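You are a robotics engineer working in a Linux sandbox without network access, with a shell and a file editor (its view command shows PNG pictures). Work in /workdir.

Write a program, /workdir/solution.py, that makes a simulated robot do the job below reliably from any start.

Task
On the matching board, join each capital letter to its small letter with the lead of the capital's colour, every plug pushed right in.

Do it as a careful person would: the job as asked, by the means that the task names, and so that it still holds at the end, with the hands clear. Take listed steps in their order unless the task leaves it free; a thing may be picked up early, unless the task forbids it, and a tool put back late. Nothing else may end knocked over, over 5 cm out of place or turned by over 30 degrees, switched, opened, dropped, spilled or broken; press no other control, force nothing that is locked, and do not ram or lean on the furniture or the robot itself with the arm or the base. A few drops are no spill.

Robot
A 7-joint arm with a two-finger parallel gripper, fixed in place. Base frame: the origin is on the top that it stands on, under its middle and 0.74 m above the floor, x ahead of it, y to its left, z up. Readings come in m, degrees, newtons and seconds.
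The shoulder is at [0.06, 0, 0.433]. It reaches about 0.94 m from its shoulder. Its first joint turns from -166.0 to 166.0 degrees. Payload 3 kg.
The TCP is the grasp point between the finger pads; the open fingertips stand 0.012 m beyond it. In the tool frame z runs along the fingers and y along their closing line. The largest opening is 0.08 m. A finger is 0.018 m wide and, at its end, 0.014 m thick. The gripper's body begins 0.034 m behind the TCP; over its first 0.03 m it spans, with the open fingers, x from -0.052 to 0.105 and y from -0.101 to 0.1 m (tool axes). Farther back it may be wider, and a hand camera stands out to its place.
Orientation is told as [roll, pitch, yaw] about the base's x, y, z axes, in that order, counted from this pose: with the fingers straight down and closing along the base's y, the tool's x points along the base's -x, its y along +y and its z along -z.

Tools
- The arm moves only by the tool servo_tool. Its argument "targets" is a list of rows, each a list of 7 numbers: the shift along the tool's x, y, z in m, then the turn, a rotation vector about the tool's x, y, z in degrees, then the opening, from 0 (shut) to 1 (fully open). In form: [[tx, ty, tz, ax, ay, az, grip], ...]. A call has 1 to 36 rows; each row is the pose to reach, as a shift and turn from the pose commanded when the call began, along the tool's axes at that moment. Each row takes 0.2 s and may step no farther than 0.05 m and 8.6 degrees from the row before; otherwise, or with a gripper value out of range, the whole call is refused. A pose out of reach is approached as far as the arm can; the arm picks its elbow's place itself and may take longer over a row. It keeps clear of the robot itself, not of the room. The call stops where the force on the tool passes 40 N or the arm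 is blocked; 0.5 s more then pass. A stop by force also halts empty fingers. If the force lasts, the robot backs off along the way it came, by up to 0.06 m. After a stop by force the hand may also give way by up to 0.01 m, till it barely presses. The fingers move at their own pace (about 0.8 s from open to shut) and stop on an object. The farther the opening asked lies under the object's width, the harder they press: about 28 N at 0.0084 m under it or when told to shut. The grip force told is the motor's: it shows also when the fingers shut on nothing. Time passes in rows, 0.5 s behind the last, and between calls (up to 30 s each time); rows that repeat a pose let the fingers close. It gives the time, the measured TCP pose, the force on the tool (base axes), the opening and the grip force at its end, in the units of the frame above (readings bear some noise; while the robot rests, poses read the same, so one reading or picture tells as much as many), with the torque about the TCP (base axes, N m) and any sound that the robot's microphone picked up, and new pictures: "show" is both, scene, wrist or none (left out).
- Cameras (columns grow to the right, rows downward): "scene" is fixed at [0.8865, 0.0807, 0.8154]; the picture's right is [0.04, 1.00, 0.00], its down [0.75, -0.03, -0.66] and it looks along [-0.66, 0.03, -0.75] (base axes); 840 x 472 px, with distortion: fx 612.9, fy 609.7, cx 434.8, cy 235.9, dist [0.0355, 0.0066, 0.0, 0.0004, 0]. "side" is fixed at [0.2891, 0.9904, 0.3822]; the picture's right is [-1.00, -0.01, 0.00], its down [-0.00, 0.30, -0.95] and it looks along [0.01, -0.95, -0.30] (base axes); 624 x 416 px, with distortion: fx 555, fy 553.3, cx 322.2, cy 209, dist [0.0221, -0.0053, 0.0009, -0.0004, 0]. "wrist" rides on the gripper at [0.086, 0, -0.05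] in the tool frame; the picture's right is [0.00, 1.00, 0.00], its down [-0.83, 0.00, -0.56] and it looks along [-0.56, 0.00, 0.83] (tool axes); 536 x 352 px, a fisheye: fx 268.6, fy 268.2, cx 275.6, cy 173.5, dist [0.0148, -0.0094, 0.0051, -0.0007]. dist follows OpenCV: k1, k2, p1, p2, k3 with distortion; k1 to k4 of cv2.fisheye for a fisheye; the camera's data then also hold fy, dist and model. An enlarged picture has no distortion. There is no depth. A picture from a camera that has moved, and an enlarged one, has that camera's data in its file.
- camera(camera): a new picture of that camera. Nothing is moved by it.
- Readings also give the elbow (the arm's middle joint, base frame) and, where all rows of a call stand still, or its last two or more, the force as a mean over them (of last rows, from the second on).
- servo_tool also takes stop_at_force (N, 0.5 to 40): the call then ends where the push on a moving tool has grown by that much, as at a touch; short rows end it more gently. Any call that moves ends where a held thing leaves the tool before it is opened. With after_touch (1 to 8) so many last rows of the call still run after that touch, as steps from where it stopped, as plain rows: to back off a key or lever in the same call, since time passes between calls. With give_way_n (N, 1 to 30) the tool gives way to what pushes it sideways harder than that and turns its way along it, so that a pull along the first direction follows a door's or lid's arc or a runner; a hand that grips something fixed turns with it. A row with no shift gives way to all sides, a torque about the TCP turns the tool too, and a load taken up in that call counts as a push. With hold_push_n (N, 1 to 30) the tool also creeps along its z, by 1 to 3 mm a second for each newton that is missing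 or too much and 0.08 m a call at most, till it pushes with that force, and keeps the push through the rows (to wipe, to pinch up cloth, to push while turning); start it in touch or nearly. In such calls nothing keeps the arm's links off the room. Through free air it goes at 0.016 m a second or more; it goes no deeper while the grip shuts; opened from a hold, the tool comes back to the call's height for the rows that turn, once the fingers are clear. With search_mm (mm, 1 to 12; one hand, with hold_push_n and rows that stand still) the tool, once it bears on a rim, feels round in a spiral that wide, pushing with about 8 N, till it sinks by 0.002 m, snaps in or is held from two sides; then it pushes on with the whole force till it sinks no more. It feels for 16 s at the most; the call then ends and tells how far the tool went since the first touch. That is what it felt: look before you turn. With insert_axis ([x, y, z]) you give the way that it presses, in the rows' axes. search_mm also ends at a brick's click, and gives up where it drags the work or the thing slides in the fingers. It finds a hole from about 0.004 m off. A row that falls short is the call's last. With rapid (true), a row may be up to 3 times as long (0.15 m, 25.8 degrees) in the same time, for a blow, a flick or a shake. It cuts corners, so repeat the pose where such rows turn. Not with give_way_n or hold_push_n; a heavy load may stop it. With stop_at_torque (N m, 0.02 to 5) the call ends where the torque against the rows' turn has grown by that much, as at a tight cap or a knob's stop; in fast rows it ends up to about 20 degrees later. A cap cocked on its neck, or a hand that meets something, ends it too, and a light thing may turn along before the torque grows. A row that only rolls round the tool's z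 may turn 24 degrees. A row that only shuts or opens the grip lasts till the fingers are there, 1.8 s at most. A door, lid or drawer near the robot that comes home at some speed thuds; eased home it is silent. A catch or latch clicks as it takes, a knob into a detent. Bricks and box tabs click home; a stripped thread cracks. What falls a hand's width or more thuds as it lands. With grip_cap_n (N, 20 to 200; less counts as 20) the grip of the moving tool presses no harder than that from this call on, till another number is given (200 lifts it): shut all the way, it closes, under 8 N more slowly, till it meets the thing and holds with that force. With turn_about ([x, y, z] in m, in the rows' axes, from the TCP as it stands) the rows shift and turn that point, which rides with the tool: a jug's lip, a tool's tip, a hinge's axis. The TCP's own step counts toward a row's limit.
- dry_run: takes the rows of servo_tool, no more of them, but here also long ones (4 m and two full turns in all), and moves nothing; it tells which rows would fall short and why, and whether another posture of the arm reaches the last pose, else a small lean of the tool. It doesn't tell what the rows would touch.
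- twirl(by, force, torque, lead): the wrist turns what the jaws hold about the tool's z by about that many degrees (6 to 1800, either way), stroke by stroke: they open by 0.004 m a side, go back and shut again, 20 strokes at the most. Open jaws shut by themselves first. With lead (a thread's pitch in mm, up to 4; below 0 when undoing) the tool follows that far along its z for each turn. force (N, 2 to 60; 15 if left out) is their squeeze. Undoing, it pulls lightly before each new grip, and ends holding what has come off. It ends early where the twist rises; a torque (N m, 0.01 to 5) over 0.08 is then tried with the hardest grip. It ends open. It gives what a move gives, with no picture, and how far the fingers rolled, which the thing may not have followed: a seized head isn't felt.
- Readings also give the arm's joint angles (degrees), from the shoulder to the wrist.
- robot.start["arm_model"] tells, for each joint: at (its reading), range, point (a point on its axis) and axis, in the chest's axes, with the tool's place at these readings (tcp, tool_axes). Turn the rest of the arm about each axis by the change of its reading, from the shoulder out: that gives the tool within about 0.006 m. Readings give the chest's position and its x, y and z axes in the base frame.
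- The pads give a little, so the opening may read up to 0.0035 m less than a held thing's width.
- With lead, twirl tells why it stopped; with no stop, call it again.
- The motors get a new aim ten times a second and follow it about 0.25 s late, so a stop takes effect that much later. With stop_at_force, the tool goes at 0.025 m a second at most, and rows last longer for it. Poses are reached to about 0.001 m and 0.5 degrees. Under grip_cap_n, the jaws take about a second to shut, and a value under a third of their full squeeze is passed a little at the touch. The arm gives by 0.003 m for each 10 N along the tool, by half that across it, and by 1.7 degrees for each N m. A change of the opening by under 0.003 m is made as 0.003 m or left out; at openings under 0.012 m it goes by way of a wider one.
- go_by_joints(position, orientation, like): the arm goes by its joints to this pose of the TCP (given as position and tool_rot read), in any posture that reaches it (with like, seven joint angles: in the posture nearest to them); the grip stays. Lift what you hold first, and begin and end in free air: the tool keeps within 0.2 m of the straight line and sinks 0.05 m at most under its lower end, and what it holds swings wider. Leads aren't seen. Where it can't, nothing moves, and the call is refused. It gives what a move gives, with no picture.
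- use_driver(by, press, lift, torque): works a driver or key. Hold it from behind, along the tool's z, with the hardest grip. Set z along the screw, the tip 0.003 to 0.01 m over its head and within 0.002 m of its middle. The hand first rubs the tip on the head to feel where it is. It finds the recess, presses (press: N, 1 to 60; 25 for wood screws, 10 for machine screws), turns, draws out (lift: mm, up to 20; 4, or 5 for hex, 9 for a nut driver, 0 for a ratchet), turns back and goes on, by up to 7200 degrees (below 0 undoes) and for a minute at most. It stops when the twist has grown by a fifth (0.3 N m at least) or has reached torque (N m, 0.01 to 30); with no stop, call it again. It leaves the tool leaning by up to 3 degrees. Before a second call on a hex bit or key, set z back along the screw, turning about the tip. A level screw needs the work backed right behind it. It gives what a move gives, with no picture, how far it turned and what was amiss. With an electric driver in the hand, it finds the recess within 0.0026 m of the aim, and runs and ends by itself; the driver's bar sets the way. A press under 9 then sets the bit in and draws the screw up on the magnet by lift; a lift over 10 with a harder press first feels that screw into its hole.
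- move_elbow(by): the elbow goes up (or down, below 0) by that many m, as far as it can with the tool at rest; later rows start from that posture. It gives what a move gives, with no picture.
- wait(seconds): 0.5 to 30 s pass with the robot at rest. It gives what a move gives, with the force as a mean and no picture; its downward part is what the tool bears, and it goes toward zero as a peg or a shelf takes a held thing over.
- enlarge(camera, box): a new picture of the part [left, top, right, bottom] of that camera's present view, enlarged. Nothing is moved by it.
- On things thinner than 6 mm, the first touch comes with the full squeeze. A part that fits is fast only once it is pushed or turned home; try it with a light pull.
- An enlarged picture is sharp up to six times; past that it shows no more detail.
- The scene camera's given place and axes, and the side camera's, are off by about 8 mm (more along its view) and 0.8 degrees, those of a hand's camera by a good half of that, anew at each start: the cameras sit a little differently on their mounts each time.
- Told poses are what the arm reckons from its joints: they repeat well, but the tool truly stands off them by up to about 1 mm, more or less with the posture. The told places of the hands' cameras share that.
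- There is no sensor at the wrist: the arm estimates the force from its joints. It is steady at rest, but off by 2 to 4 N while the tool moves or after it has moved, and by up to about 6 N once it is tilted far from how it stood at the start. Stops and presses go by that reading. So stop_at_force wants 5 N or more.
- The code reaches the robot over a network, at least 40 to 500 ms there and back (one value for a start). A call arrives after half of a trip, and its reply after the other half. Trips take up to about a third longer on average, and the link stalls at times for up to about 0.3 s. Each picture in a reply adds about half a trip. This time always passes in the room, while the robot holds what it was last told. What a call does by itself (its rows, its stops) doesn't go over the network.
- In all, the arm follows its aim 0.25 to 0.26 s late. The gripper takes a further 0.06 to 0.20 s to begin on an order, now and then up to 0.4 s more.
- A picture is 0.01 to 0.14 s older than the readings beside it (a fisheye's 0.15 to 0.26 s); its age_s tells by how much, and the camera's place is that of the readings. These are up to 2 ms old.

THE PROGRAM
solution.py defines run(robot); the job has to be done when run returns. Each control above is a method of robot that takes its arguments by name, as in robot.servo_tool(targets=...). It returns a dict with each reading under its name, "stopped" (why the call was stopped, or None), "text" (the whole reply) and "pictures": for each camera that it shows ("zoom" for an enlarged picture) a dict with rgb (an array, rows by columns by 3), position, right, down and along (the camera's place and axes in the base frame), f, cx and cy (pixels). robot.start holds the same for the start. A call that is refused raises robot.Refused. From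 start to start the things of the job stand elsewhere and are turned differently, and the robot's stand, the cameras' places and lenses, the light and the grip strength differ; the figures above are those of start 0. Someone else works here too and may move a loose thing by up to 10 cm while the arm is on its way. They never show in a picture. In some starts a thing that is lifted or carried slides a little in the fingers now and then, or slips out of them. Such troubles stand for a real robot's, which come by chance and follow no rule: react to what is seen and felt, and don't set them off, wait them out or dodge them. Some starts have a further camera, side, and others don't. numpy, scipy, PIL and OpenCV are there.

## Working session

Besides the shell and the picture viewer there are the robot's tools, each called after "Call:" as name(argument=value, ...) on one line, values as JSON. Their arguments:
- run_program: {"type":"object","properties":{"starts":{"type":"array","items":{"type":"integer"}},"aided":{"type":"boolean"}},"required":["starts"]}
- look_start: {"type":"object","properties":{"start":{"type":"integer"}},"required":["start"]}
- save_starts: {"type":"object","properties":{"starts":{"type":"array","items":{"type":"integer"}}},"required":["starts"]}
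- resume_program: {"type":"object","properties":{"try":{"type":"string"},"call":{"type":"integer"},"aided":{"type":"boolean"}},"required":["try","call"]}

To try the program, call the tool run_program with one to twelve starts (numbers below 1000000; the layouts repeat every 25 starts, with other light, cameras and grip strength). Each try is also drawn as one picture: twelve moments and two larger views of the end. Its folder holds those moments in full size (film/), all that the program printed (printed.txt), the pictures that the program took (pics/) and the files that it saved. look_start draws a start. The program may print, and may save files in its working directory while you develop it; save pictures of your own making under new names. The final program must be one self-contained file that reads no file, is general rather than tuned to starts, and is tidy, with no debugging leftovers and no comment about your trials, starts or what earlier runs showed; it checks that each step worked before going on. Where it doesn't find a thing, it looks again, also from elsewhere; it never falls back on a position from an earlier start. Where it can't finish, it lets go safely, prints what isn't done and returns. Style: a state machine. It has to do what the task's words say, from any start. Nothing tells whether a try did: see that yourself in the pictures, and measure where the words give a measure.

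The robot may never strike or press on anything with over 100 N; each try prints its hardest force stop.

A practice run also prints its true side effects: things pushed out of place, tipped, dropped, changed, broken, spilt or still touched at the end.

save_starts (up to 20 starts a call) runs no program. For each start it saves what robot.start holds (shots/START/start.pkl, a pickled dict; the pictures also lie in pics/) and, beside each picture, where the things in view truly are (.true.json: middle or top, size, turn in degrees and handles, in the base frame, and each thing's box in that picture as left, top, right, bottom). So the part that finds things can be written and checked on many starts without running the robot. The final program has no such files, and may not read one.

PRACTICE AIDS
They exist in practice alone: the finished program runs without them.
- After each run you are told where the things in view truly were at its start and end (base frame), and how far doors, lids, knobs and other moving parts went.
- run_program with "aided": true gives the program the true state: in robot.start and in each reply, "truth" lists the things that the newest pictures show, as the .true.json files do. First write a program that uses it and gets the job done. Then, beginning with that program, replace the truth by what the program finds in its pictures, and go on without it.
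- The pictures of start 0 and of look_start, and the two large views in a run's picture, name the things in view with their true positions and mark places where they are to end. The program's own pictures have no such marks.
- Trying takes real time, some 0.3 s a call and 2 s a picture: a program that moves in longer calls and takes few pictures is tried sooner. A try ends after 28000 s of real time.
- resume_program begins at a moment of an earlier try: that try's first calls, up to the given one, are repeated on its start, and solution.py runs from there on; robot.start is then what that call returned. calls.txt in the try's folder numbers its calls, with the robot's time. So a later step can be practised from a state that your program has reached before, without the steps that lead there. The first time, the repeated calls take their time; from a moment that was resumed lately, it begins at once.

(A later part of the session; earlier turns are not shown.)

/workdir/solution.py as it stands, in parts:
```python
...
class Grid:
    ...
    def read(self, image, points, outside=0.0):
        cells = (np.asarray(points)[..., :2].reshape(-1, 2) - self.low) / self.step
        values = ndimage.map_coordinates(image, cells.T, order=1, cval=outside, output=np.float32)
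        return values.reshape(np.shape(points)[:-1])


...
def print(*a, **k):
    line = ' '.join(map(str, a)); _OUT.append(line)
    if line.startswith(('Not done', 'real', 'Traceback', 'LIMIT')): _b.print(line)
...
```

```bash
cd /workdir/dev; sed -n 280,495p parts/80_job.py
```

```text
        arm.settle(pose.shifted(0.005 * UP), 0.0007)
        if not arm.feel([pose.shifted(-0.0025 * UP)], 5.0, 0.0012):
            arm.follow([arm.pose.shifted(0.0004 * UP)])
        return arm.pose.place[2] < pose.place[2] + 0.0052

    def entangled(self):
        """Whether another lead's cord is between the fingers too: it shows there, and still does after a step aside."""
        arm, others = self.arm, [lead for lead in range(len(self.capitals)) if lead != self.lead]
        slot = lattice(0.0, np.linspace(-0.4, 0.4, 7) * arm.gap, np.arange(-0.03, 0.0101, 0.001))
        for last in (False, True):
            picture = arm.look(arm.pose.at(slot))
            points = arm.pose.at(slot)
            off_board = self.board.gap(picture.on_level(picture.project(points), BOARD_HEIGHT)) > 0.0
            others = [lead for lead in others if np.mean((picture.sample(points[None], self.palette.mask(picture, lead)) > 0.5) & off_board) > 0.06]
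            if last or not others:
                return bool(others)
            aside = arm.pose.axes[:, 1] * np.sign(arm.pose.axes[:, 1] @ (arm.pose.place - self.board.place))
            arm.feel([arm.pose.shifted(0.012 * (aside + UP))], 10.0)

    def holding(self):
        return self.arm.gap > 0.0008

    def holds_barrel(self):
        return 0.009 < self.arm.gap < 0.0135

    def aloft(self, pose):
        """The pose at the height that the lead is carried at, or None if that is out of its reach.

        A loose lead hangs free.  A plugged one is kept nearly straight, or it would loop over the back of the hand.
        """
        anchor = self.anchor
        if anchor is None:
            return lifted(pose, HANG_HEIGHT)
        for _ in range(2):
            out = np.linalg.norm(level(pose.place - anchor))
            height = anchor[2] + np.sqrt(max(self.slack ** 2 - out ** 2, 0.07 ** 2))
            pose = lifted(replace(pose, place=level(pose.place, height)))
        return pose if np.linalg.norm(level(pose.place - anchor)) < self.slack + 0.01 else None

    def runs_free(self, pose):
        """1 where a plugged lead's cord runs freely from the hand to its socket; less where it winds round the fingers or is drawn tight."""
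        if self.anchor is None:
            return 1.0
        way = pose.local(self.anchor)
        straight = np.clip((0.95 - np.sign(self.held.axis[0]) * unit(way)[0] + 0.3 * unit(way)[2]) / 0.4, 0.05, 1.0)
        return straight * np.clip((self.slack + 0.03 - np.linalg.norm(way)) / 0.02, 0.0, 1.0)

    def way_up(self):
        """The best way to raise the lead, in two legs.  It rises over the rest of it, to peel that off and not drag it."""
        arm, pose, anchor = self.arm, self.arm.pose, self.anchor
        if anchor is not None:
            over = anchor + unit(level(pose.place - anchor)) * min(np.linalg.norm(level(pose.place - anchor)), 0.64 * self.slack)
            first, heights = level(pose.place, 0.15), ()
        else:
            over = self.clutter.held_down_at(self.lead, self.board, self.grasp.plug)
            first, heights = pose.place + min(0.3, 0.04 / np.linalg.norm(over - pose.place)) * level(over - pose.place) + 0.05 * UP, (0.15, 0.33)
        hand = np.concatenate([BODY, finger_points(2 * PLUG_RADIUS)])
        turns = [pose.axes, *[pointed(pose.axes, heading(bearing(over) + 180.0, dip)) for dip in (90.0, 65.0, 45.0, 30.0)]]
        best = np.inf, [Frame(first, pose.axes)], []
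        for roll, axes in product((0.0, -70.0, 70.0), turns):
            axes = axes @ turned([0.0, 0.0, np.radians(roll)])
            rise = [*[lifted(Frame(level(over, height), axes)) for height in heights], self.aloft(Frame(over, axes))]
            if not all(rise):
                continue
            cost = abs(roll) / 200 + max(np.linalg.norm(level(step.place - over)) for step in rise[:2]) / (0.03 if anchor is None else 0.3)
            path, ease = arm.route([Frame(first, pose.axes)], rise, suits=self.runs_free) if cost < best[0] else (None, 0.0)
            if path is not None:
                hands = np.array([step.at(hand) for step in Path([pose, *path], 0.03, 15.0).at(np.arange(1.0, 16.0))])
                cost += 3.0 * (1.0 - ease) ** 2 + 6.0 * (min(self.room.clearance(hands), hands[..., 2].min()) < 0.003)
                best = min(best, (cost, path, rise[1:]), key=lambda way: way[0])
        return best[1:]

    def lift(self):
        """Raises the lead clear of the table; a plugged one no farther than it comes easily."""
        arm, anchor = self.arm, self.anchor
        self.slack = self.grasp.slack
        path, rise = self.way_up()
        arm.raise_elbow()
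        if anchor is None:
            if arm.take(path, 0.015) and rise:
                arm.follow(rise, 0.015)
        elif not arm.feel(path, 7.0):
            self.slack = min(max(np.linalg.norm(arm.pose.place - anchor) - 0.03, 0.17), self.slack)
        if not self.holding():
            return self.let_go
        return self.carry if self.fit else self.relay

    def way_to_socket(self, turn, trail):
        """The poses from high over the socket down to the first look at it; a loose end is laid along the trail."""
        hover, anchor = upright(self.held, self.board, self.socket, turn, HOVER), self.anchor
        if anchor is not None:
            outward = unit(level(hover.axes[:, 0]))
            return [self.aloft(replace(hover, place=(anchor + hover.place) / 2 + 0.06 * outward)),
                    hover.shifted(0.06 * outward + 0.04 * UP), hover.shifted(0.04 * outward), hover]
        poses = []
        for distance, height in ((0.3, HANG_HEIGHT), (0.29, 0.3), (0.18, 0.245), (0.08, 0.19)):
            place = level(hover.place + distance * trail, height)
            yaw = wrap(yaw_of(hover) - bearing(place) - 180.0)
            pose = Frame(place, turned(-np.radians(max(yaw - 10.0, 0.0)) * UP) @ hover.axes)
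            poses.append(lifted(pose.shifted(unit(level(pose.axes[:, 0])) * 0.07 * min(distance / 0.29, 1.0))))
        return [*poses, hover]

    def carry(self):
        """Brings the plug upright over its socket."""
        arm, best = self.arm, (np.inf, None, None, None)
        ways = trails(self.room, self.clutter, self.lead, self.socket)[:4] if self.anchor is None else [(0.0, None)]
        turns = insertion_turns(self.room, self.held, self.socket)
        for (detour, trail), (tightness, turn) in product(ways, turns):
            cost, down = detour + tightness, self.way_to_socket(turn, trail)
            if cost < best[0] and all(down):
                path, ease = arm.route([], [*down, upright(self.held, self.board, self.socket, turn, -PIN)], self.aloft, self.runs_free)
                if path is not None and cost + 2.0 * (1.0 - ease) ** 2 < best[0]:
                    best = cost + 2.0 * (1.0 - ease) ** 2, turn, path, down
        _, turn, path, down = best
        if path is None:
            return self.carry if turns and self.unwind() else self.relay
        arrived = arm.take(path, step=0.025) and self.holds_barrel() and arm.follow(down[1:], step=0.025, rest=2)
        self.turn, self.misses = turn, 0
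        return self.align if arrived and self.holds_barrel() else self.relay

    def unwind(self):
        """Takes a loose lead, hanging, to a plain posture of the arm.  False if that is of no use."""
        return self.anchor is None and self.holding() and not self.spent(('unwind', self.socket), 3) and self.arm.unwind(HANG_HEIGHT + 0.06)

    def over_socket(self, height):
        return upright(self.held, self.board, self.socket, self.turn, height)

    def tip_height(self):
        return self.board.local(self.arm.pose.at(self.held.tip))[2]

    def toward_hand(self):
        return self.board.axes @ heading(self.turn - 90.0)

    def align(self):
        """Measures socket and plug with the same camera, and sets the pin just over the hole.

        The plug comes in level from the front, so that its barrel pushes hanging cords aside, not down.
        """
        arm, index = self.arm, self.socket
        high = arm.look(self.board.at(SOCKETS[index] + lattice((-0.085, 0.085), (-0.015, 0.06), 0.0)))
        if not self.palette.tiles_fit(high, self.board, self.capitals):
            return self.regain_board
        sightings = sight_sockets(high, self.board, self.empty_sockets(), 0.006)
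        sightings = sightings or sight_sockets(high, self.board, self.empty_sockets(), 0.016)
        self.room.board = fit_board(sightings, self.board, 0.005)
        if arm.sounds['pop'] > self.pops and self.anchor is not None and not self.spent(('pop', self.socket), 1):
            return self.check_anchor
        if not self.measure_held() or not self.find_room():
            return self.relay
        front = self.over_socket(0.007).shifted(0.025 * self.toward_hand())
        view = self.over_socket(0.007 + 0.0016 * max(46.0 - grip_angle(straightened(self.held, index)), 0.0))
        if not arm.feel([front.shifted(0.045 * UP), front, self.over_socket(0.007), view]):
            return self.relay
        arm.follow([arm.pose])
        low = arm.look(square(self.board.socket(index), 0.025))
        self.room.board = fit_board(sightings + sight_sockets(low, self.board, [index], 0.004), self.board, 0.005)
        leads = [lead for lead, capital in enumerate(self.capitals) if capital != index]
        self.obstacle = cord_on_socket(self.board, index, [(picture, [self.palette.mask(picture, lead) for lead in leads])
                                                           for picture in (high, low)])
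        return self.enter if self.obstacle is None or self.spent(('sweep', index), 4) else self.sweep

    def check_anchor(self):
        """After the sound of a plug coming out: if it was this lead's, the plug in the hand goes there instead."""
        index = next(k for k, lead in self.room.seated.items() if lead == self.lead)
        if not is_empty(self.board, index, self.view(self.look_at_socket(index))):
            return self.align
        self.pops += 1
        self.home.discard(index)
        del self.room.seated[index]
        self.socket = self.capitals[self.lead]
        self.arm.follow([self.aloft(self.arm.pose)], step=0.015)
        return self.carry

    def sweep(self):
        """Pushes a cord off the socket with the pin, as far as there is room; every second time to the other side."""
        arm, (place, way) = self.arm, self.obstacle
        if self.tries['sweep', self.socket] % 2 == 0:
            way = -way
        hand = np.concatenate([BODY, finger_points(2 * PLUG_RADIUS)])
        start = self.over_socket(0.0006).shifted(place - 0.007 * way)
        ends = [start.shifted(length * way) for length in np.arange(0.015, 0.041, 0.005)]
        end = next((pose for pose in reversed(ends) if self.room.clearance(pose.at(hand)) > 0.002), ends[0])
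        if arm.feel([start.shifted(0.011 * UP), start.shifted(0.003 * UP)]):
            arm.settle(start, 0.0004)
            arm.feel([end], 8.0, 0.003)
        arm.feel([arm.pose.shifted(0.025 * UP)], 15.0)
        arm.follow([self.over_socket(HOVER)], step=0.015, rest=2)
        return self.align if self.holds_barrel() else self.relay

    def find_room(self):
        """Chooses the nearest turn about the socket that leaves the hand room, as it now holds the plug.  False if none does."""
        turns = [turn for _, turn in insertion_turns(self.room, self.held, self.socket) if abs(turn - self.turn) <= 15]
        self.turn = min(turns, key=lambda turn: abs(turn - self.turn), default=self.turn)
        return bool(turns)

    def regain_board(self):
        """Looks for the board from higher up, with the plug in the hand."""
        arm = self.arm
        if self.spent(('regain', self.socket), 4):
            return self.relay
        pose = self.aloft(replace(arm.pose, axes=hand_axes(yaw_of(arm.pose), 0.0)))
        if pose is None or not arm.follow([arm.pose.shifted(0.05 * UP), pose], step=0.025, rest=2):
            return self.relay
        return self.carry if self.track_board(arm.look(square(self.board.place, 0.26))) else self.relay

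    def enter(self):
        """Lets the pin down into the hole; where it meets the rim instead, it is tried a little to one side."""
        arm = self.arm
        if not self.measure_held() or not self.find_room() or self.misses == len(PROBES):
            return self.relay
        aside = PROBES[self.misses] @ [self.toward_hand(), np.cross(UP, self.toward_hand())]
        arm.settle(self.over_socket(0.003).shifted(aside), 0.00025)
        if not arm.feel([self.over_socket(-0.0045).shifted(aside)], 5.0, 0.0008) and self.tip_height() < -0.0009:
            arm.feel([self.over_socket(-0.0055).shifted(aside)], 10.0, 0.0008)
        return self.push if self.tip_height() < -0.0023 else self.withdraw
```

```bash
cd /workdir/dev; cat parts/70_plan.py
```

```text
# ----------------------------------------------------------------------------- room for the hand

def lattice(xs, ys, zs):
    return np.stack(np.meshgrid(xs, ys, zs), -1).reshape(-1, 3)


def finger_points(opening):
    ys = opening / 2 + np.array([0.0, 0.005, 0.01, 0.014])
    pads = lattice([-0.009, -0.003, 0.003, 0.009], [*ys, *-ys], [0.012, 0.007, 0.002, -0.008])
    ys = opening / 2 + np.array([0.002, 0.014, 0.026])
    return np.concatenate([pads, lattice([-0.0105, 0.0105], [*ys, *-ys], [-0.02, -0.03])])


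def body_points():
    span = np.linspace(-0.101, 0.101, 19)
    ring = np.array([heading(angle) for angle in range(0, 360, 30)])
    corners = [(0.091, -0.084), (0.109, -0.070), (0.096, -0.0515), (0.076, -0.064), (0.06, -0.08), (0.045, -0.09)]
    camera = np.concatenate([np.linspace(*side, 5, endpoint=False) for side in zip(corners, corners[1:])])
    return np.concatenate([
        lattice([-0.019, 0.0, 0.019], span, [-0.036]), lattice([-0.024, 0.024], span[::2], [-0.06, -0.085]),
        lattice([-0.052, -0.04], [-0.018, -0.006, 0.006, 0.018], [-0.048, -0.058, -0.07, -0.085]),
        [(x, y, z) for x, z in camera for y in (-0.0125, 0.0125)],
        *[ring * size - [0, 0, back] for size, back in ((0.046, 0.112), (0.05, 0.15), (0.06, 0.19), (0.06, 0.24))]])


BODY = body_points()


def table_outline(picture):
    """The lowest and highest corner of the wooden top, as far as the picture shows it."""
    grid = Grid((-0.2, -0.9), (0.9, 0.9), 0.005)
    points = grid.points(0.0)
    wood = wood_colour(picture)
    warm = (chroma(picture.sample(points)) @ wood / (wood @ wood) > 0.68) & picture.shows(points)
    labels, count = ndimage.label(ndimage.binary_opening(warm, iterations=3))
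    top = labels == 1 + np.bincount(labels.ravel(), minlength=2)[1:].argmax()
    x, y = np.ma.array(grid.x, mask=~top), np.ma.array(grid.y, mask=~top)
    return np.array([[np.ma.median(x.min(0)), np.ma.median(y.min(1))], [np.ma.median(x.max(0)), np.ma.median(y.max(1))]])


@dataclass
class Room:
    """What the hand has to keep clear of."""
    board: Board
    table: np.ndarray
    seated: dict = field(default_factory=dict)      # socket: lead

    def clearance(self, points):
        gaps = [box_gap(self.board.local(points), np.append(BOARD_MIDDLE, -0.05), np.append(BOARD_HALF, 0.05)),
                stand_gap(points)]
        for index in self.seated:
            foot = self.board.socket(index)
            gaps.append(segment_gap(points, foot, foot + (BARREL + RELIEF - 0.004) * UP) - PLUG_RADIUS)
        return min(gap.min() for gap in gaps)

    def stands(self, plug, eye=None):
        """Whether a plug that was seen (from eye alone, if given) is one of those in the sockets."""
        axes = [self.board.socket(index) + np.outer([0.0, 0.015, 0.03], UP) for index in self.seated]
        return any(segment_gap(axis, plug.middle, plug.middle if eye is None else eye).min() < 0.012 for axis in axes)

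    def anchor(self, lead):
        """The top of the lead's plug that is in a socket, if there is one."""
        return next((self.board.socket(index) + (BARREL + RELIEF) * UP for index in self.seated if self.seated[index] == lead), None)

    def support(self, point):
        return self.board.place[2] if self.board.gap(point) < 0 else 0.0

    def table_margin(self, points):
        return min((points[..., :2] - self.table[0]).min(), (self.table[1] - points[..., :2]).min())


class Clutter:
    """Where the leads lie on the table, and where they pass over it at these heights, as all of the pictures show it."""

    def __init__(self, pictures, palette, board, grid, heights=()):
        def found(lead, z):
            points = grid.points(z)
            seen = np.array([picture.shows(points) for picture in pictures])
            shares = np.array([picture.sample(points, palette.mask(picture, lead)) for picture in pictures])
            lying = (np.where(seen, shares, 1.0).min(0) > 0.3) & (board.gap(points) > 0.004)
            lying &= seen.all(0) if z in heights else seen.any(0)
            labels, _ = ndimage.label(ndimage.binary_dilation(lying, iterations=2))
            spans = [0] + [np.hypot(r.stop - r.start, c.stop - c.start) for r, c in ndimage.find_objects(labels)]
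            return lying & (np.array(spans)[labels] * grid.step > (0.012 if z in heights else 0.035))

        self.grid, self.plugs = grid, []
        self.leads = [found(lead, CORD_RADIUS) for lead in range(len(palette.colours))]
        self.traces = [np.any([lying, *[found(lead, z) for z in heights]], axis=0) for lead, lying in enumerate(self.leads)]

    def plugs_of(self, lead):
        return [plug for plug in self.plugs if plug.lead == lead]

    def distances(self, maps):
        """How far it is from each cell to anything on these maps."""
        free = ~np.any([np.zeros_like(self.leads[0]), *maps], axis=0)
        return np.minimum(cv2.distanceTransform(free.astype(np.uint8), cv2.DIST_L2, 5) * self.grid.step, 1.0)

    def strangers(self, lead, raised=False):
        return self.distances([cells for other, cells in enumerate(self.traces if raised else self.leads) if other != lead])

    def lies_under(self, lead, other):
        """Whether the other lead's cord hides more pieces of this one's than the other way round."""
        disc = cv2.getStructuringElement(cv2.MORPH_ELLIPSE, (21, 21))
        hidden = []
        for lower, upper in ((lead, other), (other, lead)):
            wide = cv2.dilate(self.leads[lower].astype(np.uint8), np.ones((3, 3), np.uint8))
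            hidden.append(ndimage.label(self.leads[upper] & (cv2.morphologyEx(wide, cv2.MORPH_CLOSE, disc) > wide))[1])
        return hidden[0] > hidden[1]

    def held_down_at(self, lead, board, plug):
        """The place to lift a lead over by this plug: where its cord goes under the board, else a little way along it."""
        cells = self.grid.points(0.0)[self.leads[lead]]
        edge = cells[board.gap(cells) < 0.012]
        if len(edge) > 3:
            return edge[segment_gap(edge, *plug.at([0.0, 0.25])).argmin()]
        toward = level(cells.mean(0) - plug.middle) if len(cells) else np.zeros(3)
        return level(plug.middle) + unit(toward) * min(np.linalg.norm(toward), 0.08)

    def cords(self, lead):
        """Places on the lead's cord, each with the way that it runs there."""
        cells = np.argwhere(self.leads[lead]) * self.grid.step + self.grid.low
        left, found = cells, []
        while len(left):
            near = cells[np.linalg.norm(cells - left[0], axis=1) < 0.009]
            left = left[np.linalg.norm(left - left[0], axis=1) > 0.012]
            if len(near) > 8:
                spread, ways = np.linalg.eigh(np.cov(near.T))
                if spread[0] < 0.0019 ** 2 and spread[1] > 0.004 ** 2:
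                    found.append((level(near.mean(0), CORD_RADIUS), level(ways[:, 1])))
        return found


# ----------------------------------------------------------------------------- planning

@dataclass
class Grasp:
    pose: Frame
    opening: float
    cost: float
    plug: Plug              # for a grasp of the cord, only its place and direction
    by_cord: bool
    slack: float            # how far it may be taken from the lead's other plug
    covered: bool = False   # whether another lead passes over the place

    @property
    def approach(self):
        """From where the hand last looks, down to the grasp."""
        return [clear_of(self.pose), self.pose.shifted(0.02 * UP), self.pose]


def clear_of(pose):
    """The pose a little higher, and near the robot's stand also farther out."""
    return pose.shifted(0.06 * UP + heading(bearing(pose.place)) * np.clip(0.30 - radius(pose.place), 0.0, 0.05))


def finger_drop(lean):
    """How far the leaning fingers reach below the TCP."""
    return 0.009 * abs(np.sin(np.radians(lean))) + 0.012 * np.cos(np.radians(lean))


def pinch(point, yaw, lean, support):
    return Frame(level(point, max(point[2], support + finger_drop(lean))), hand_axes(yaw, lean))


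def from_behind(middle, way, lean=PICK_LEAN):
    """The pose for the right grasp of a plug that lies flat on the table."""
    return pinch(level(middle - (GRIP_BACK - BARREL / 2) * way), azimuth(way) + 180, lean, 0.0)


def leans(least, dip=0.0):
    """The leans (cost, lean) of the hand that hold a plug with this dip at more than the least angle."""
    most = min(PICK_LEAN, GRIP_ANGLE - dip)
    return [(less / 14, most - less) for less in (0, 3, 6, 12) if most - less + dip > least + 1.5]


def least_angle(index):
    return CAPITAL_ANGLE if SOCKETS[index][1] > 0 else SMALL_ANGLE


def gripped(lead):
    """A plug in the tool's axes, as the right grasp holds it."""
    plug = Plug(lead, PLUG_RADIUS * UP, heading(0.0))
    return plug.seen_from(from_behind(plug.middle, plug.axis))


def grip_angle(held):
    return np.degrees(np.arctan2(held.axis[2], abs(held.axis[0])))


def awkwardness(pose):
    """0 for a pose that the arm takes easily, about 1 where it hardly can."""
    wrist = pose.at([0, 0, -WRIST])
    outward = heading(bearing(pose.place))
    folded = (0.35 - np.linalg.norm(wrist - SHOULDER)) / 0.07
    bent_back = (pose.axes[:, 2] @ outward - 0.58) / 0.18
    cramped = (0.21 - radius(pose.place) + 0.07 * pose.axes[:, 2] @ outward) / 0.06
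    return max(folded, bent_back, cramped, (radius(wrist) - 0.62) / 0.1, 0.0)


def pressed_flat(plug, room):
    """How the plug will lie once the leaning hand has pressed its rising cord down."""
    support = room.support(plug.tip)
    if min(plug.tip[2], plug.middle[2] - 0.002) > support + 0.0075 or plug.dip > 28.0 or room.support(plug.at(0.07)) != support:
        return plug
    axis = heading(azimuth(plug.axis))
    return Plug(plug.lead, level(plug.tip - (PIN + BARREL / 2) * axis, support + PLUG_RADIUS), axis)


def grasps(room, clutter, lead, index, tried):
    """The ways to take the lead that there is room for, best first; those like the poses tried before come late.

    The best is from behind a plug, leaning so that it can go straight to its socket.  Any
    other grasp of a plug, or at last of the cord, only serves to lay it down somewhere better.
    """
    strangers, overhead = clutter.strangers(lead), clutter.strangers(lead, raised=True)
    anything = clutter.distances(clutter.leads)
    plugs, anchor, found = clutter.plugs_of(lead), room.anchor(lead), []

    def offer(point, yaw, lean, opening, cost, plug, by_cord=False, slack=TAUT):
        grasp = Grasp(pinch(point, yaw, lean, room.support(point)), opening, cost, plug, by_cord, slack)
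        effort = awkwardness(grasp.pose)
        if effort > 1.3 or grasp.pose.at(BODY)[:, 2].min() < 0.004:
            return
        fingers = finger_points(opening)
        hand = np.concatenate([fingers, BODY])
        clear = room.clearance(np.concatenate([pose.at(BODY) for pose in grasp.approach]))
        if clear < 0.003 or room.clearance(grasp.pose.shifted(0.004 * UP).at(fingers)) < 0.003:
            return
        points = grasp.pose.at(hand)
        low = points[points[:, 2] < grasp.pose.place[2] + 0.02]
        jaws = point + np.outer(np.linspace(-0.5, 0.5, 9) * opening, grasp.pose.axes[:, 1])
        loose = [segment_gap(np.concatenate([low, jaws]), *other.at([-0.004, BARREL + 0.004])).min() - PLUG_RADIUS
                 for other in clutter.plugs if other is not plug]
        treads = points[:len(fingers)][points[:len(fingers), 2] < 0.005]
        slot = jaws + np.multiply.outer([-0.009, 0.0, 0.009], heading(yaw))[:, None]
        loose += [clutter.grid.read(anything, treads, 0.05).min(initial=0.05), clutter.grid.read(strangers, slot, 0.05).min()]
        if min(loose) > 0.001:
            loose.append(clutter.grid.read(overhead, slot, 0.05).min())
            grasp.covered = loose[-1] < 0.001
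            grasp.cost += 1.5 * effort ** 2 + max(1 - clear / 0.015, 0) + max(1 - min(loose) / 0.005, 0) + 6.0 * grasp.covered
            grasp.cost += sum(2.0 * grasp.pose.near(pose, 0.015, 20.0) + grasp.pose.near(pose, 0.02, 181.0) for pose in tried)
            found.append(grasp)

    for plug in plugs:
        flat, ahead = pressed_flat(plug, room), azimuth(plug.axis)
        for slant in (0, -12, 12, -24, 24, -40, 40, -55, 55):
            opening = (2 * PLUG_RADIUS + 0.018 * abs(np.sin(np.radians(slant)))) / np.cos(np.radians(slant)) + 0.011
            for cost, lean in leans(least_angle(index), flat.dip) if abs(slant) < 30 else []:
                offer(flat.at(GRIP_BACK), ahead + 180 + slant, lean, opening, cost + abs(slant) / 20, plug)
            for side, lean in product((180, 0), (35, 20, 0, -15, -30)):
                offer(plug.middle, ahead + side + slant, lean, opening,
                      3.5 + abs(slant) / 20 + 1.5 * (side == 0) + abs(lean - 10) / 60, plug)
    for point, way in clutter.cords(lead):
        ends = [(np.linalg.norm(plug.at(BARREL + RELIEF + 0.02) - point), plug) for plug in plugs]
        out = TAUT - 0.1 if anchor is None else np.linalg.norm(point - anchor)
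        distance, plug = min(ends, key=lambda end: end[0], default=(max(TAUT - out, 0.03), None))
        ahead = azimuth(way if plug is None else way * np.sign(way @ (plug.middle - point)))
        for slant, side, lean in product((0, -30, 30), (180, 0), (20, 0, -20)):
            offer(point, ahead + side + slant, lean, 0.014 + abs(slant) * 0.0003,
                  7.5 + 15 * distance + abs(slant) / 30 + (side == 0) / 2 + abs(lean) / 60,
                  Plug(lead, point, heading(ahead)), True, min(max(TAUT - 0.03 - 1.5 * distance, out), TAUT))
    return sorted(found, key=lambda grasp: grasp.cost)


def berth_cost(room, grid, strangers, middle, way, least):
    """How poor a place this is for a plug to lie in until it is taken at the least angle or more."""
    margin = room.table_margin(middle + np.outer([0.03, -0.1], way))
    crowd = grid.read(strangers, middle + np.outer([0.03, 0.0, -0.04], way), 0.1).min()
    cramped = np.inf
    for cost, lean in leans(least):
        if cost < cramped:
            pose = from_behind(middle, way, lean)
            clear = room.clearance(pose.at(BODY))
            cramped = min(cramped, cost + 2 * awkwardness(pose) ** 2 + 2 * max(1 - clear / 0.035, 0) ** 2 + 3 * (clear < 0.004))
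    return (cramped + 3 * max(1 - margin / 0.09, 0) ** 2 + 10 * (margin < 0.02) + 2.5 * max(1 - crowd / 0.06, 0) ** 2
            + 6 * max(1 - (middle[0] - WALL) / 0.22, 0) ** 2)


def trails(room, clutter, lead, index):
    """The directions (cost, way) from a capital in which to leave its lead's other plug lying, best first.

    The hand pushes the cord behind the capitals' row, so only from the row's ends can it run toward the front.
    """
    strangers = clutter.strangers(lead)
    loose = clutter.distances([lying for k, lying in enumerate(clutter.leads) if k != lead and k not in room.seated.values()])
    socket = room.board.socket(index)
    empty = np.array([room.board.socket(k) for k in range(len(SOCKETS)) if k != index and k not in room.seated])
    angles = np.arange(-45 if index == len(COLUMNS) - 1 else 0, 226 if index == 0 else 181, 3)

    def cost(way):
        cord = socket + np.outer(np.linspace(0.06, TETHER, 20), way)
        crossed = clutter.grid.read(loose, cord, 0.1).min() < 0.015
        covered = (segment_gap(empty, socket, cord[-1]) < 0.025).sum()
        cramped = max(1 - box_gap(cord, STAND_MIDDLE, STAND_HALF).min() / 0.04, 0)
        landing = socket + 0.29 * way - 0.07 * room.board.axes[:, 1]        # where the hanging plug first meets the table
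        brink = np.clip(1 - room.table_margin(landing) / 0.04, 0, 1.4)
        return berth_cost(room, clutter.grid, strangers, cord[-1], way, SMALL_ANGLE) + 1.5 * crossed + 0.5 * covered + 2 * cramped + brink

    ways = [heading(azimuth(room.board.axes[:, 0]) + angle) for angle in angles]
    left, found = sorted(((cost(way), way) for way in ways), key=lambda entry: entry[0]), []
    while left:
        found.append(left[0])
        left = [entry for entry in left if entry[1] @ found[-1][1] < 0.9]
    return found


def free_berths(room, clutter, lead, index, source):
    """Places (cost, middle, way) for a plug of a loose lead that was taken up at source; its cord needs a free lane."""
    strangers = clutter.strangers(lead)
    for middle in Grid(room.table[0] + 0.06, room.table[1] - 0.06, 0.035).points(0.0).reshape(-1, 3):
        distance = np.linalg.norm(level(middle - source))
        if distance < 0.4 and room.board.gap(middle) > 0.04 and 0.24 < radius(middle) < 0.6:
            for way in map(heading, range(0, 360, 20)):
                lane = middle - np.outer(np.linspace(0.05, 0.35, 11), way)
                gap = min(clutter.grid.read(strangers, lane, 0.1).min(), room.clearance(lane), room.table_margin(lane))
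                cost = 2 * distance + 2.5 * max(1 - gap / 0.05, 0)
                if cost < 5.0:
                    yield cost + berth_cost(room, clutter.grid, strangers, middle, way, least_angle(index)), middle, way


def tethered_berths(room, clutter, lead, index, source, reach):
    """The same for a plugged lead, within reach of its socket.  Once let go, the plug tends to point away from there."""
    strangers, anchor = clutter.strangers(lead), level(room.anchor(lead))
    for angle, short in product(range(0, 360, 6), (0.0, 0.025, 0.05)):
        middle = anchor + (reach - short) * heading(angle)
        if room.board.gap(middle) > 0.02 and 0.22 < radius(middle) < 0.62:
            costs = {turn: berth_cost(room, clutter.grid, strangers, middle, heading(angle + turn), least_angle(index))
                     for turn in (0, -20, 20)}
            for turn, cost in costs.items():
                yield ((cost + costs[0]) / 2 + abs(turn) / 40 + 6 * short + 1.5 * np.linalg.norm(level(middle - source)),
                       middle, heading(angle + turn))


def straightened(held, index):
    """The plug as its socket has to pivot it in the fingers, if it is held too flat for the hand to have room."""
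    lack = np.clip(least_angle(index) - grip_angle(held), 0.0, PIVOT)
    axis = turned([0.0, -np.radians(lack), 0.0]) @ held.axis
    return Plug(held.lead, held.at(GRIP_BACK) + (GRIP_BACK - BARREL / 2) * axis, axis)


def upright(held, board, index, turn, height):
    """The pose that holds the plug's tip this high over a socket, the hand leaning off over the small letters."""
    axis = straightened(held, index).axis
    behind = unit(np.cross(axis, np.cross([0.0, 0.0, -1.0], axis)))
    down, back = -board.axes[:, 2], board.axes @ heading(turn - 90.0)
    axes = np.column_stack([down, back, np.cross(down, back)]) @ np.array([axis, behind, np.cross(axis, behind)])
    return Frame(board.socket(index) - height * down - axes @ held.tip, axes)


def insertion_turns(room, held, index):
    """The ways (cost, turn) that the hand has room to lean in while it pushes this plug home, best first."""
    found = []
    for turn in (0, -5, 5, -10, 10, -20, 20, -30, 30, -45, 45) if grip_angle(held) > least_angle(index) - PIVOT else ():
        home = upright(straightened(held, index), room.board, index, turn, -PIN)
        hand = home.at(np.concatenate([BODY, finger_points(0.026)]))
        clear = min(room.clearance(hand), hand[:, 2].min() - 0.004)
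        if clear > 0.001:
            found.append((abs(turn) / 50 + max(1 - clear / 0.005, 0), turn))
    return sorted(found)


def cord_on_socket(board, index, views):
    """Where a cord lies on a socket's disc, as all these (picture, masks) views show it, and the way off the disc."""
    spots = lattice(*[np.arange(-0.0075, 0.0076, 0.0005)] * 2, CORD_RADIUS)
    spots = spots[np.linalg.norm(spots[:, :2], axis=1) < 0.0072]
    points = board.at(SOCKETS[index] + spots)[None]
    shares = np.min([[picture.sample(points, mask)[0] for mask in masks] for picture, masks in views], axis=0)
    covered = spots[shares.max(0) > 0.5] * [1, 1, 0]
    if len(covered) < 20:
        return None
    middle = covered.mean(0)
    across = middle if np.linalg.norm(middle) > 0.003 else level(np.linalg.eigh(np.cov(covered[:, :2].T))[1][:, 0])
    return board.axes @ middle, board.axes @ unit(across if across @ middle >= 0 else -across)


def loop_behind(board, sockets, views):
    """Places on a plugged lead's loop behind the capitals, taken to be at the height of the robot's base plate."""
    middle = (board.socket(sockets[0]) + board.socket(sockets[1])) / 2
    points = Grid(middle - 0.17, middle + 0.17, 0.001).points(STAND_HALF[2])
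    loop = np.any([(picture.sample(points, mask) > 0.4) & picture.shows(points) for picture, mask in views], axis=0)
    return points[loop & (np.linalg.norm((points - middle)[..., :2], axis=-1) < 0.17) & (board.local(points)[..., 1] > 0.06)]


def plate_gap(points):
    """How far these places are from the robot's base plate, seen from above; the very nearest may be strays."""
    gaps = box_gap(points[:, :2], STAND_MIDDLE[:2], STAND_HALF[:2])
    return np.partition(gaps, 5)[5] if len(gaps) > 20 else np.inf


def dragged(board, index, way):
    """The board once it has been drawn along the table by one of its sockets."""
    lever = level(board.socket(index) - board.place)
    axes = turned(np.cross(lever, way) / (lever @ lever + BOARD_GYRATION ** 2)) @ board.axes
    return Board(board.socket(index) + way - axes @ SOCKETS[index], axes)


def best_pull(board, origin, sockets, loops):
    """The socket and the way to draw the board by, to take these places on its loops off the base plate; or None.

    The board is to stay near its first place.  It may take a pull at either end to turn it as needed.
    """
    def gap(place):
        return plate_gap(place.at(board.local(loops)))

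    def apart(one, other):
        return np.linalg.norm(one.at(SOCKETS) - other.at(SOCKETS), axis=1).mean()

    def better(place):
        roomy = stand_gap(place.at(SOCKETS)).min() > min(stand_gap(origin.at(SOCKETS)).min() - 0.005, 0.07)
        return roomy and place.near(origin, 0.047, 26.0) and gap(place) > gap(board) + 0.002

    span = np.linspace(-0.04, 0.04, 17)
    places = [origin.nudged(np.array([x, y, 0.0, 0.0, 0.0, turn]))
              for x, y, turn in lattice(span[8:], span, np.radians(np.arange(-24, 25, 4))) if np.hypot(x, y) < 0.0435]
    for goal in sorted(filter(better, places), key=lambda place: apart(place, board) + 4.0 * max(0.025 - gap(place), 0.0)):
        pulls = [(index, level(goal.socket(index) - board.socket(index))) for index in sockets]
        pulls = [pull for pull in pulls if better(dragged(board, *pull))]
        if pulls:
            return min(pulls, key=lambda pull: apart(dragged(board, *pull), goal))
    return None
```

```bash
cd /workdir; cat > dev/lint.py <<'EOF'
import ast, builtins, re, symtable
src = open('/workdir/solution.py').read()
tree = ast.parse(src)
top = symtable.symtable(src, 'solution.py', 'exec')
glob = {s.get_name() for s in top.get_symbols() if s.is_assigned() or s.is_imported() or s.is_namespace()}
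def walk(t):
    for s in t.get_symbols():
        if s.is_global() and s.is_referenced() and s.get_name() not in glob and not hasattr(builtins, s.get_name()):
            print('undefined', s.get_name(), t.get_name())
        if t.get_type() == 'function' and s.is_local() and not s.is_referenced() and not s.get_name().startswith(('_', '.')):
            kids = ' '.join(' '.join(c.get_identifiers()) for c in t.get_children())
            if s.get_name() not in kids.split(): print('unused local', s.get_name(), t.get_name(), t.get_lineno())
    for c in t.get_children(): walk(c)
walk(top)
names = list(glob) + [n.name for n in ast.walk(tree) if isinstance(n, ast.FunctionDef)]
for n in set(names):
    if len(re.findall(r'\b%s\b' % n, src)) < 2: print('unused', n)
EOF
python3 dev/lint.py; md5sum solution.py; cp solution.py dev/final_a.py
```

```text
unused local u spot_board 241
unused local v spot_board 241
unused local picture sight_sockets 306
unused local board sight_sockets 306
unused local reach sight_sockets 306
unused local board sighting_errors 312
unused local seen read_row 366
unused local board __init__ 383
unused local index __init__ 383
unused local index tiles_fit 398
unused local mask likeness 476
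unused local plug lambda 541
unused local moved misses 550
unused local back rim 591
unused local size rim 591
unused local side rim 591
unused local grip rows 909
unused local pose lambda 933
unused local target look_down 1003
unused local distance look_down 1003
unused local yaw look_down 1003
unused local x look 1020
unused local ring body_points 1052
unused local count table_outline 1067
unused local found __init__ 1113
unused local lead found 1114
unused local lead plugs_of 1128
unused local lead strangers 1136
unused local least leans 1208
unused local most leans 1208
unused local low offer 1257
unused local index tethered_berths 1359
unused local strangers tethered_berths 1359
unused local points cord_on_socket 1400
unused local picture cord_on_socket 1400
unused local self empty_sockets 1533
unused local guess measure_held 1573
unused local side measure_held 1573
unused local reach sightings 1603
unused local tries choose 1640
unused local off_board entangled 1758
unused local hand way_up 1800
unused local leads align 1886
unused local back rake 2019
unused local axes rake 2019
unused local way tidy 2179
unused local lead tidy 2179
unused ray
f3ef53d9a2bd8974a1e56f164f4f6df4  solution.py
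```

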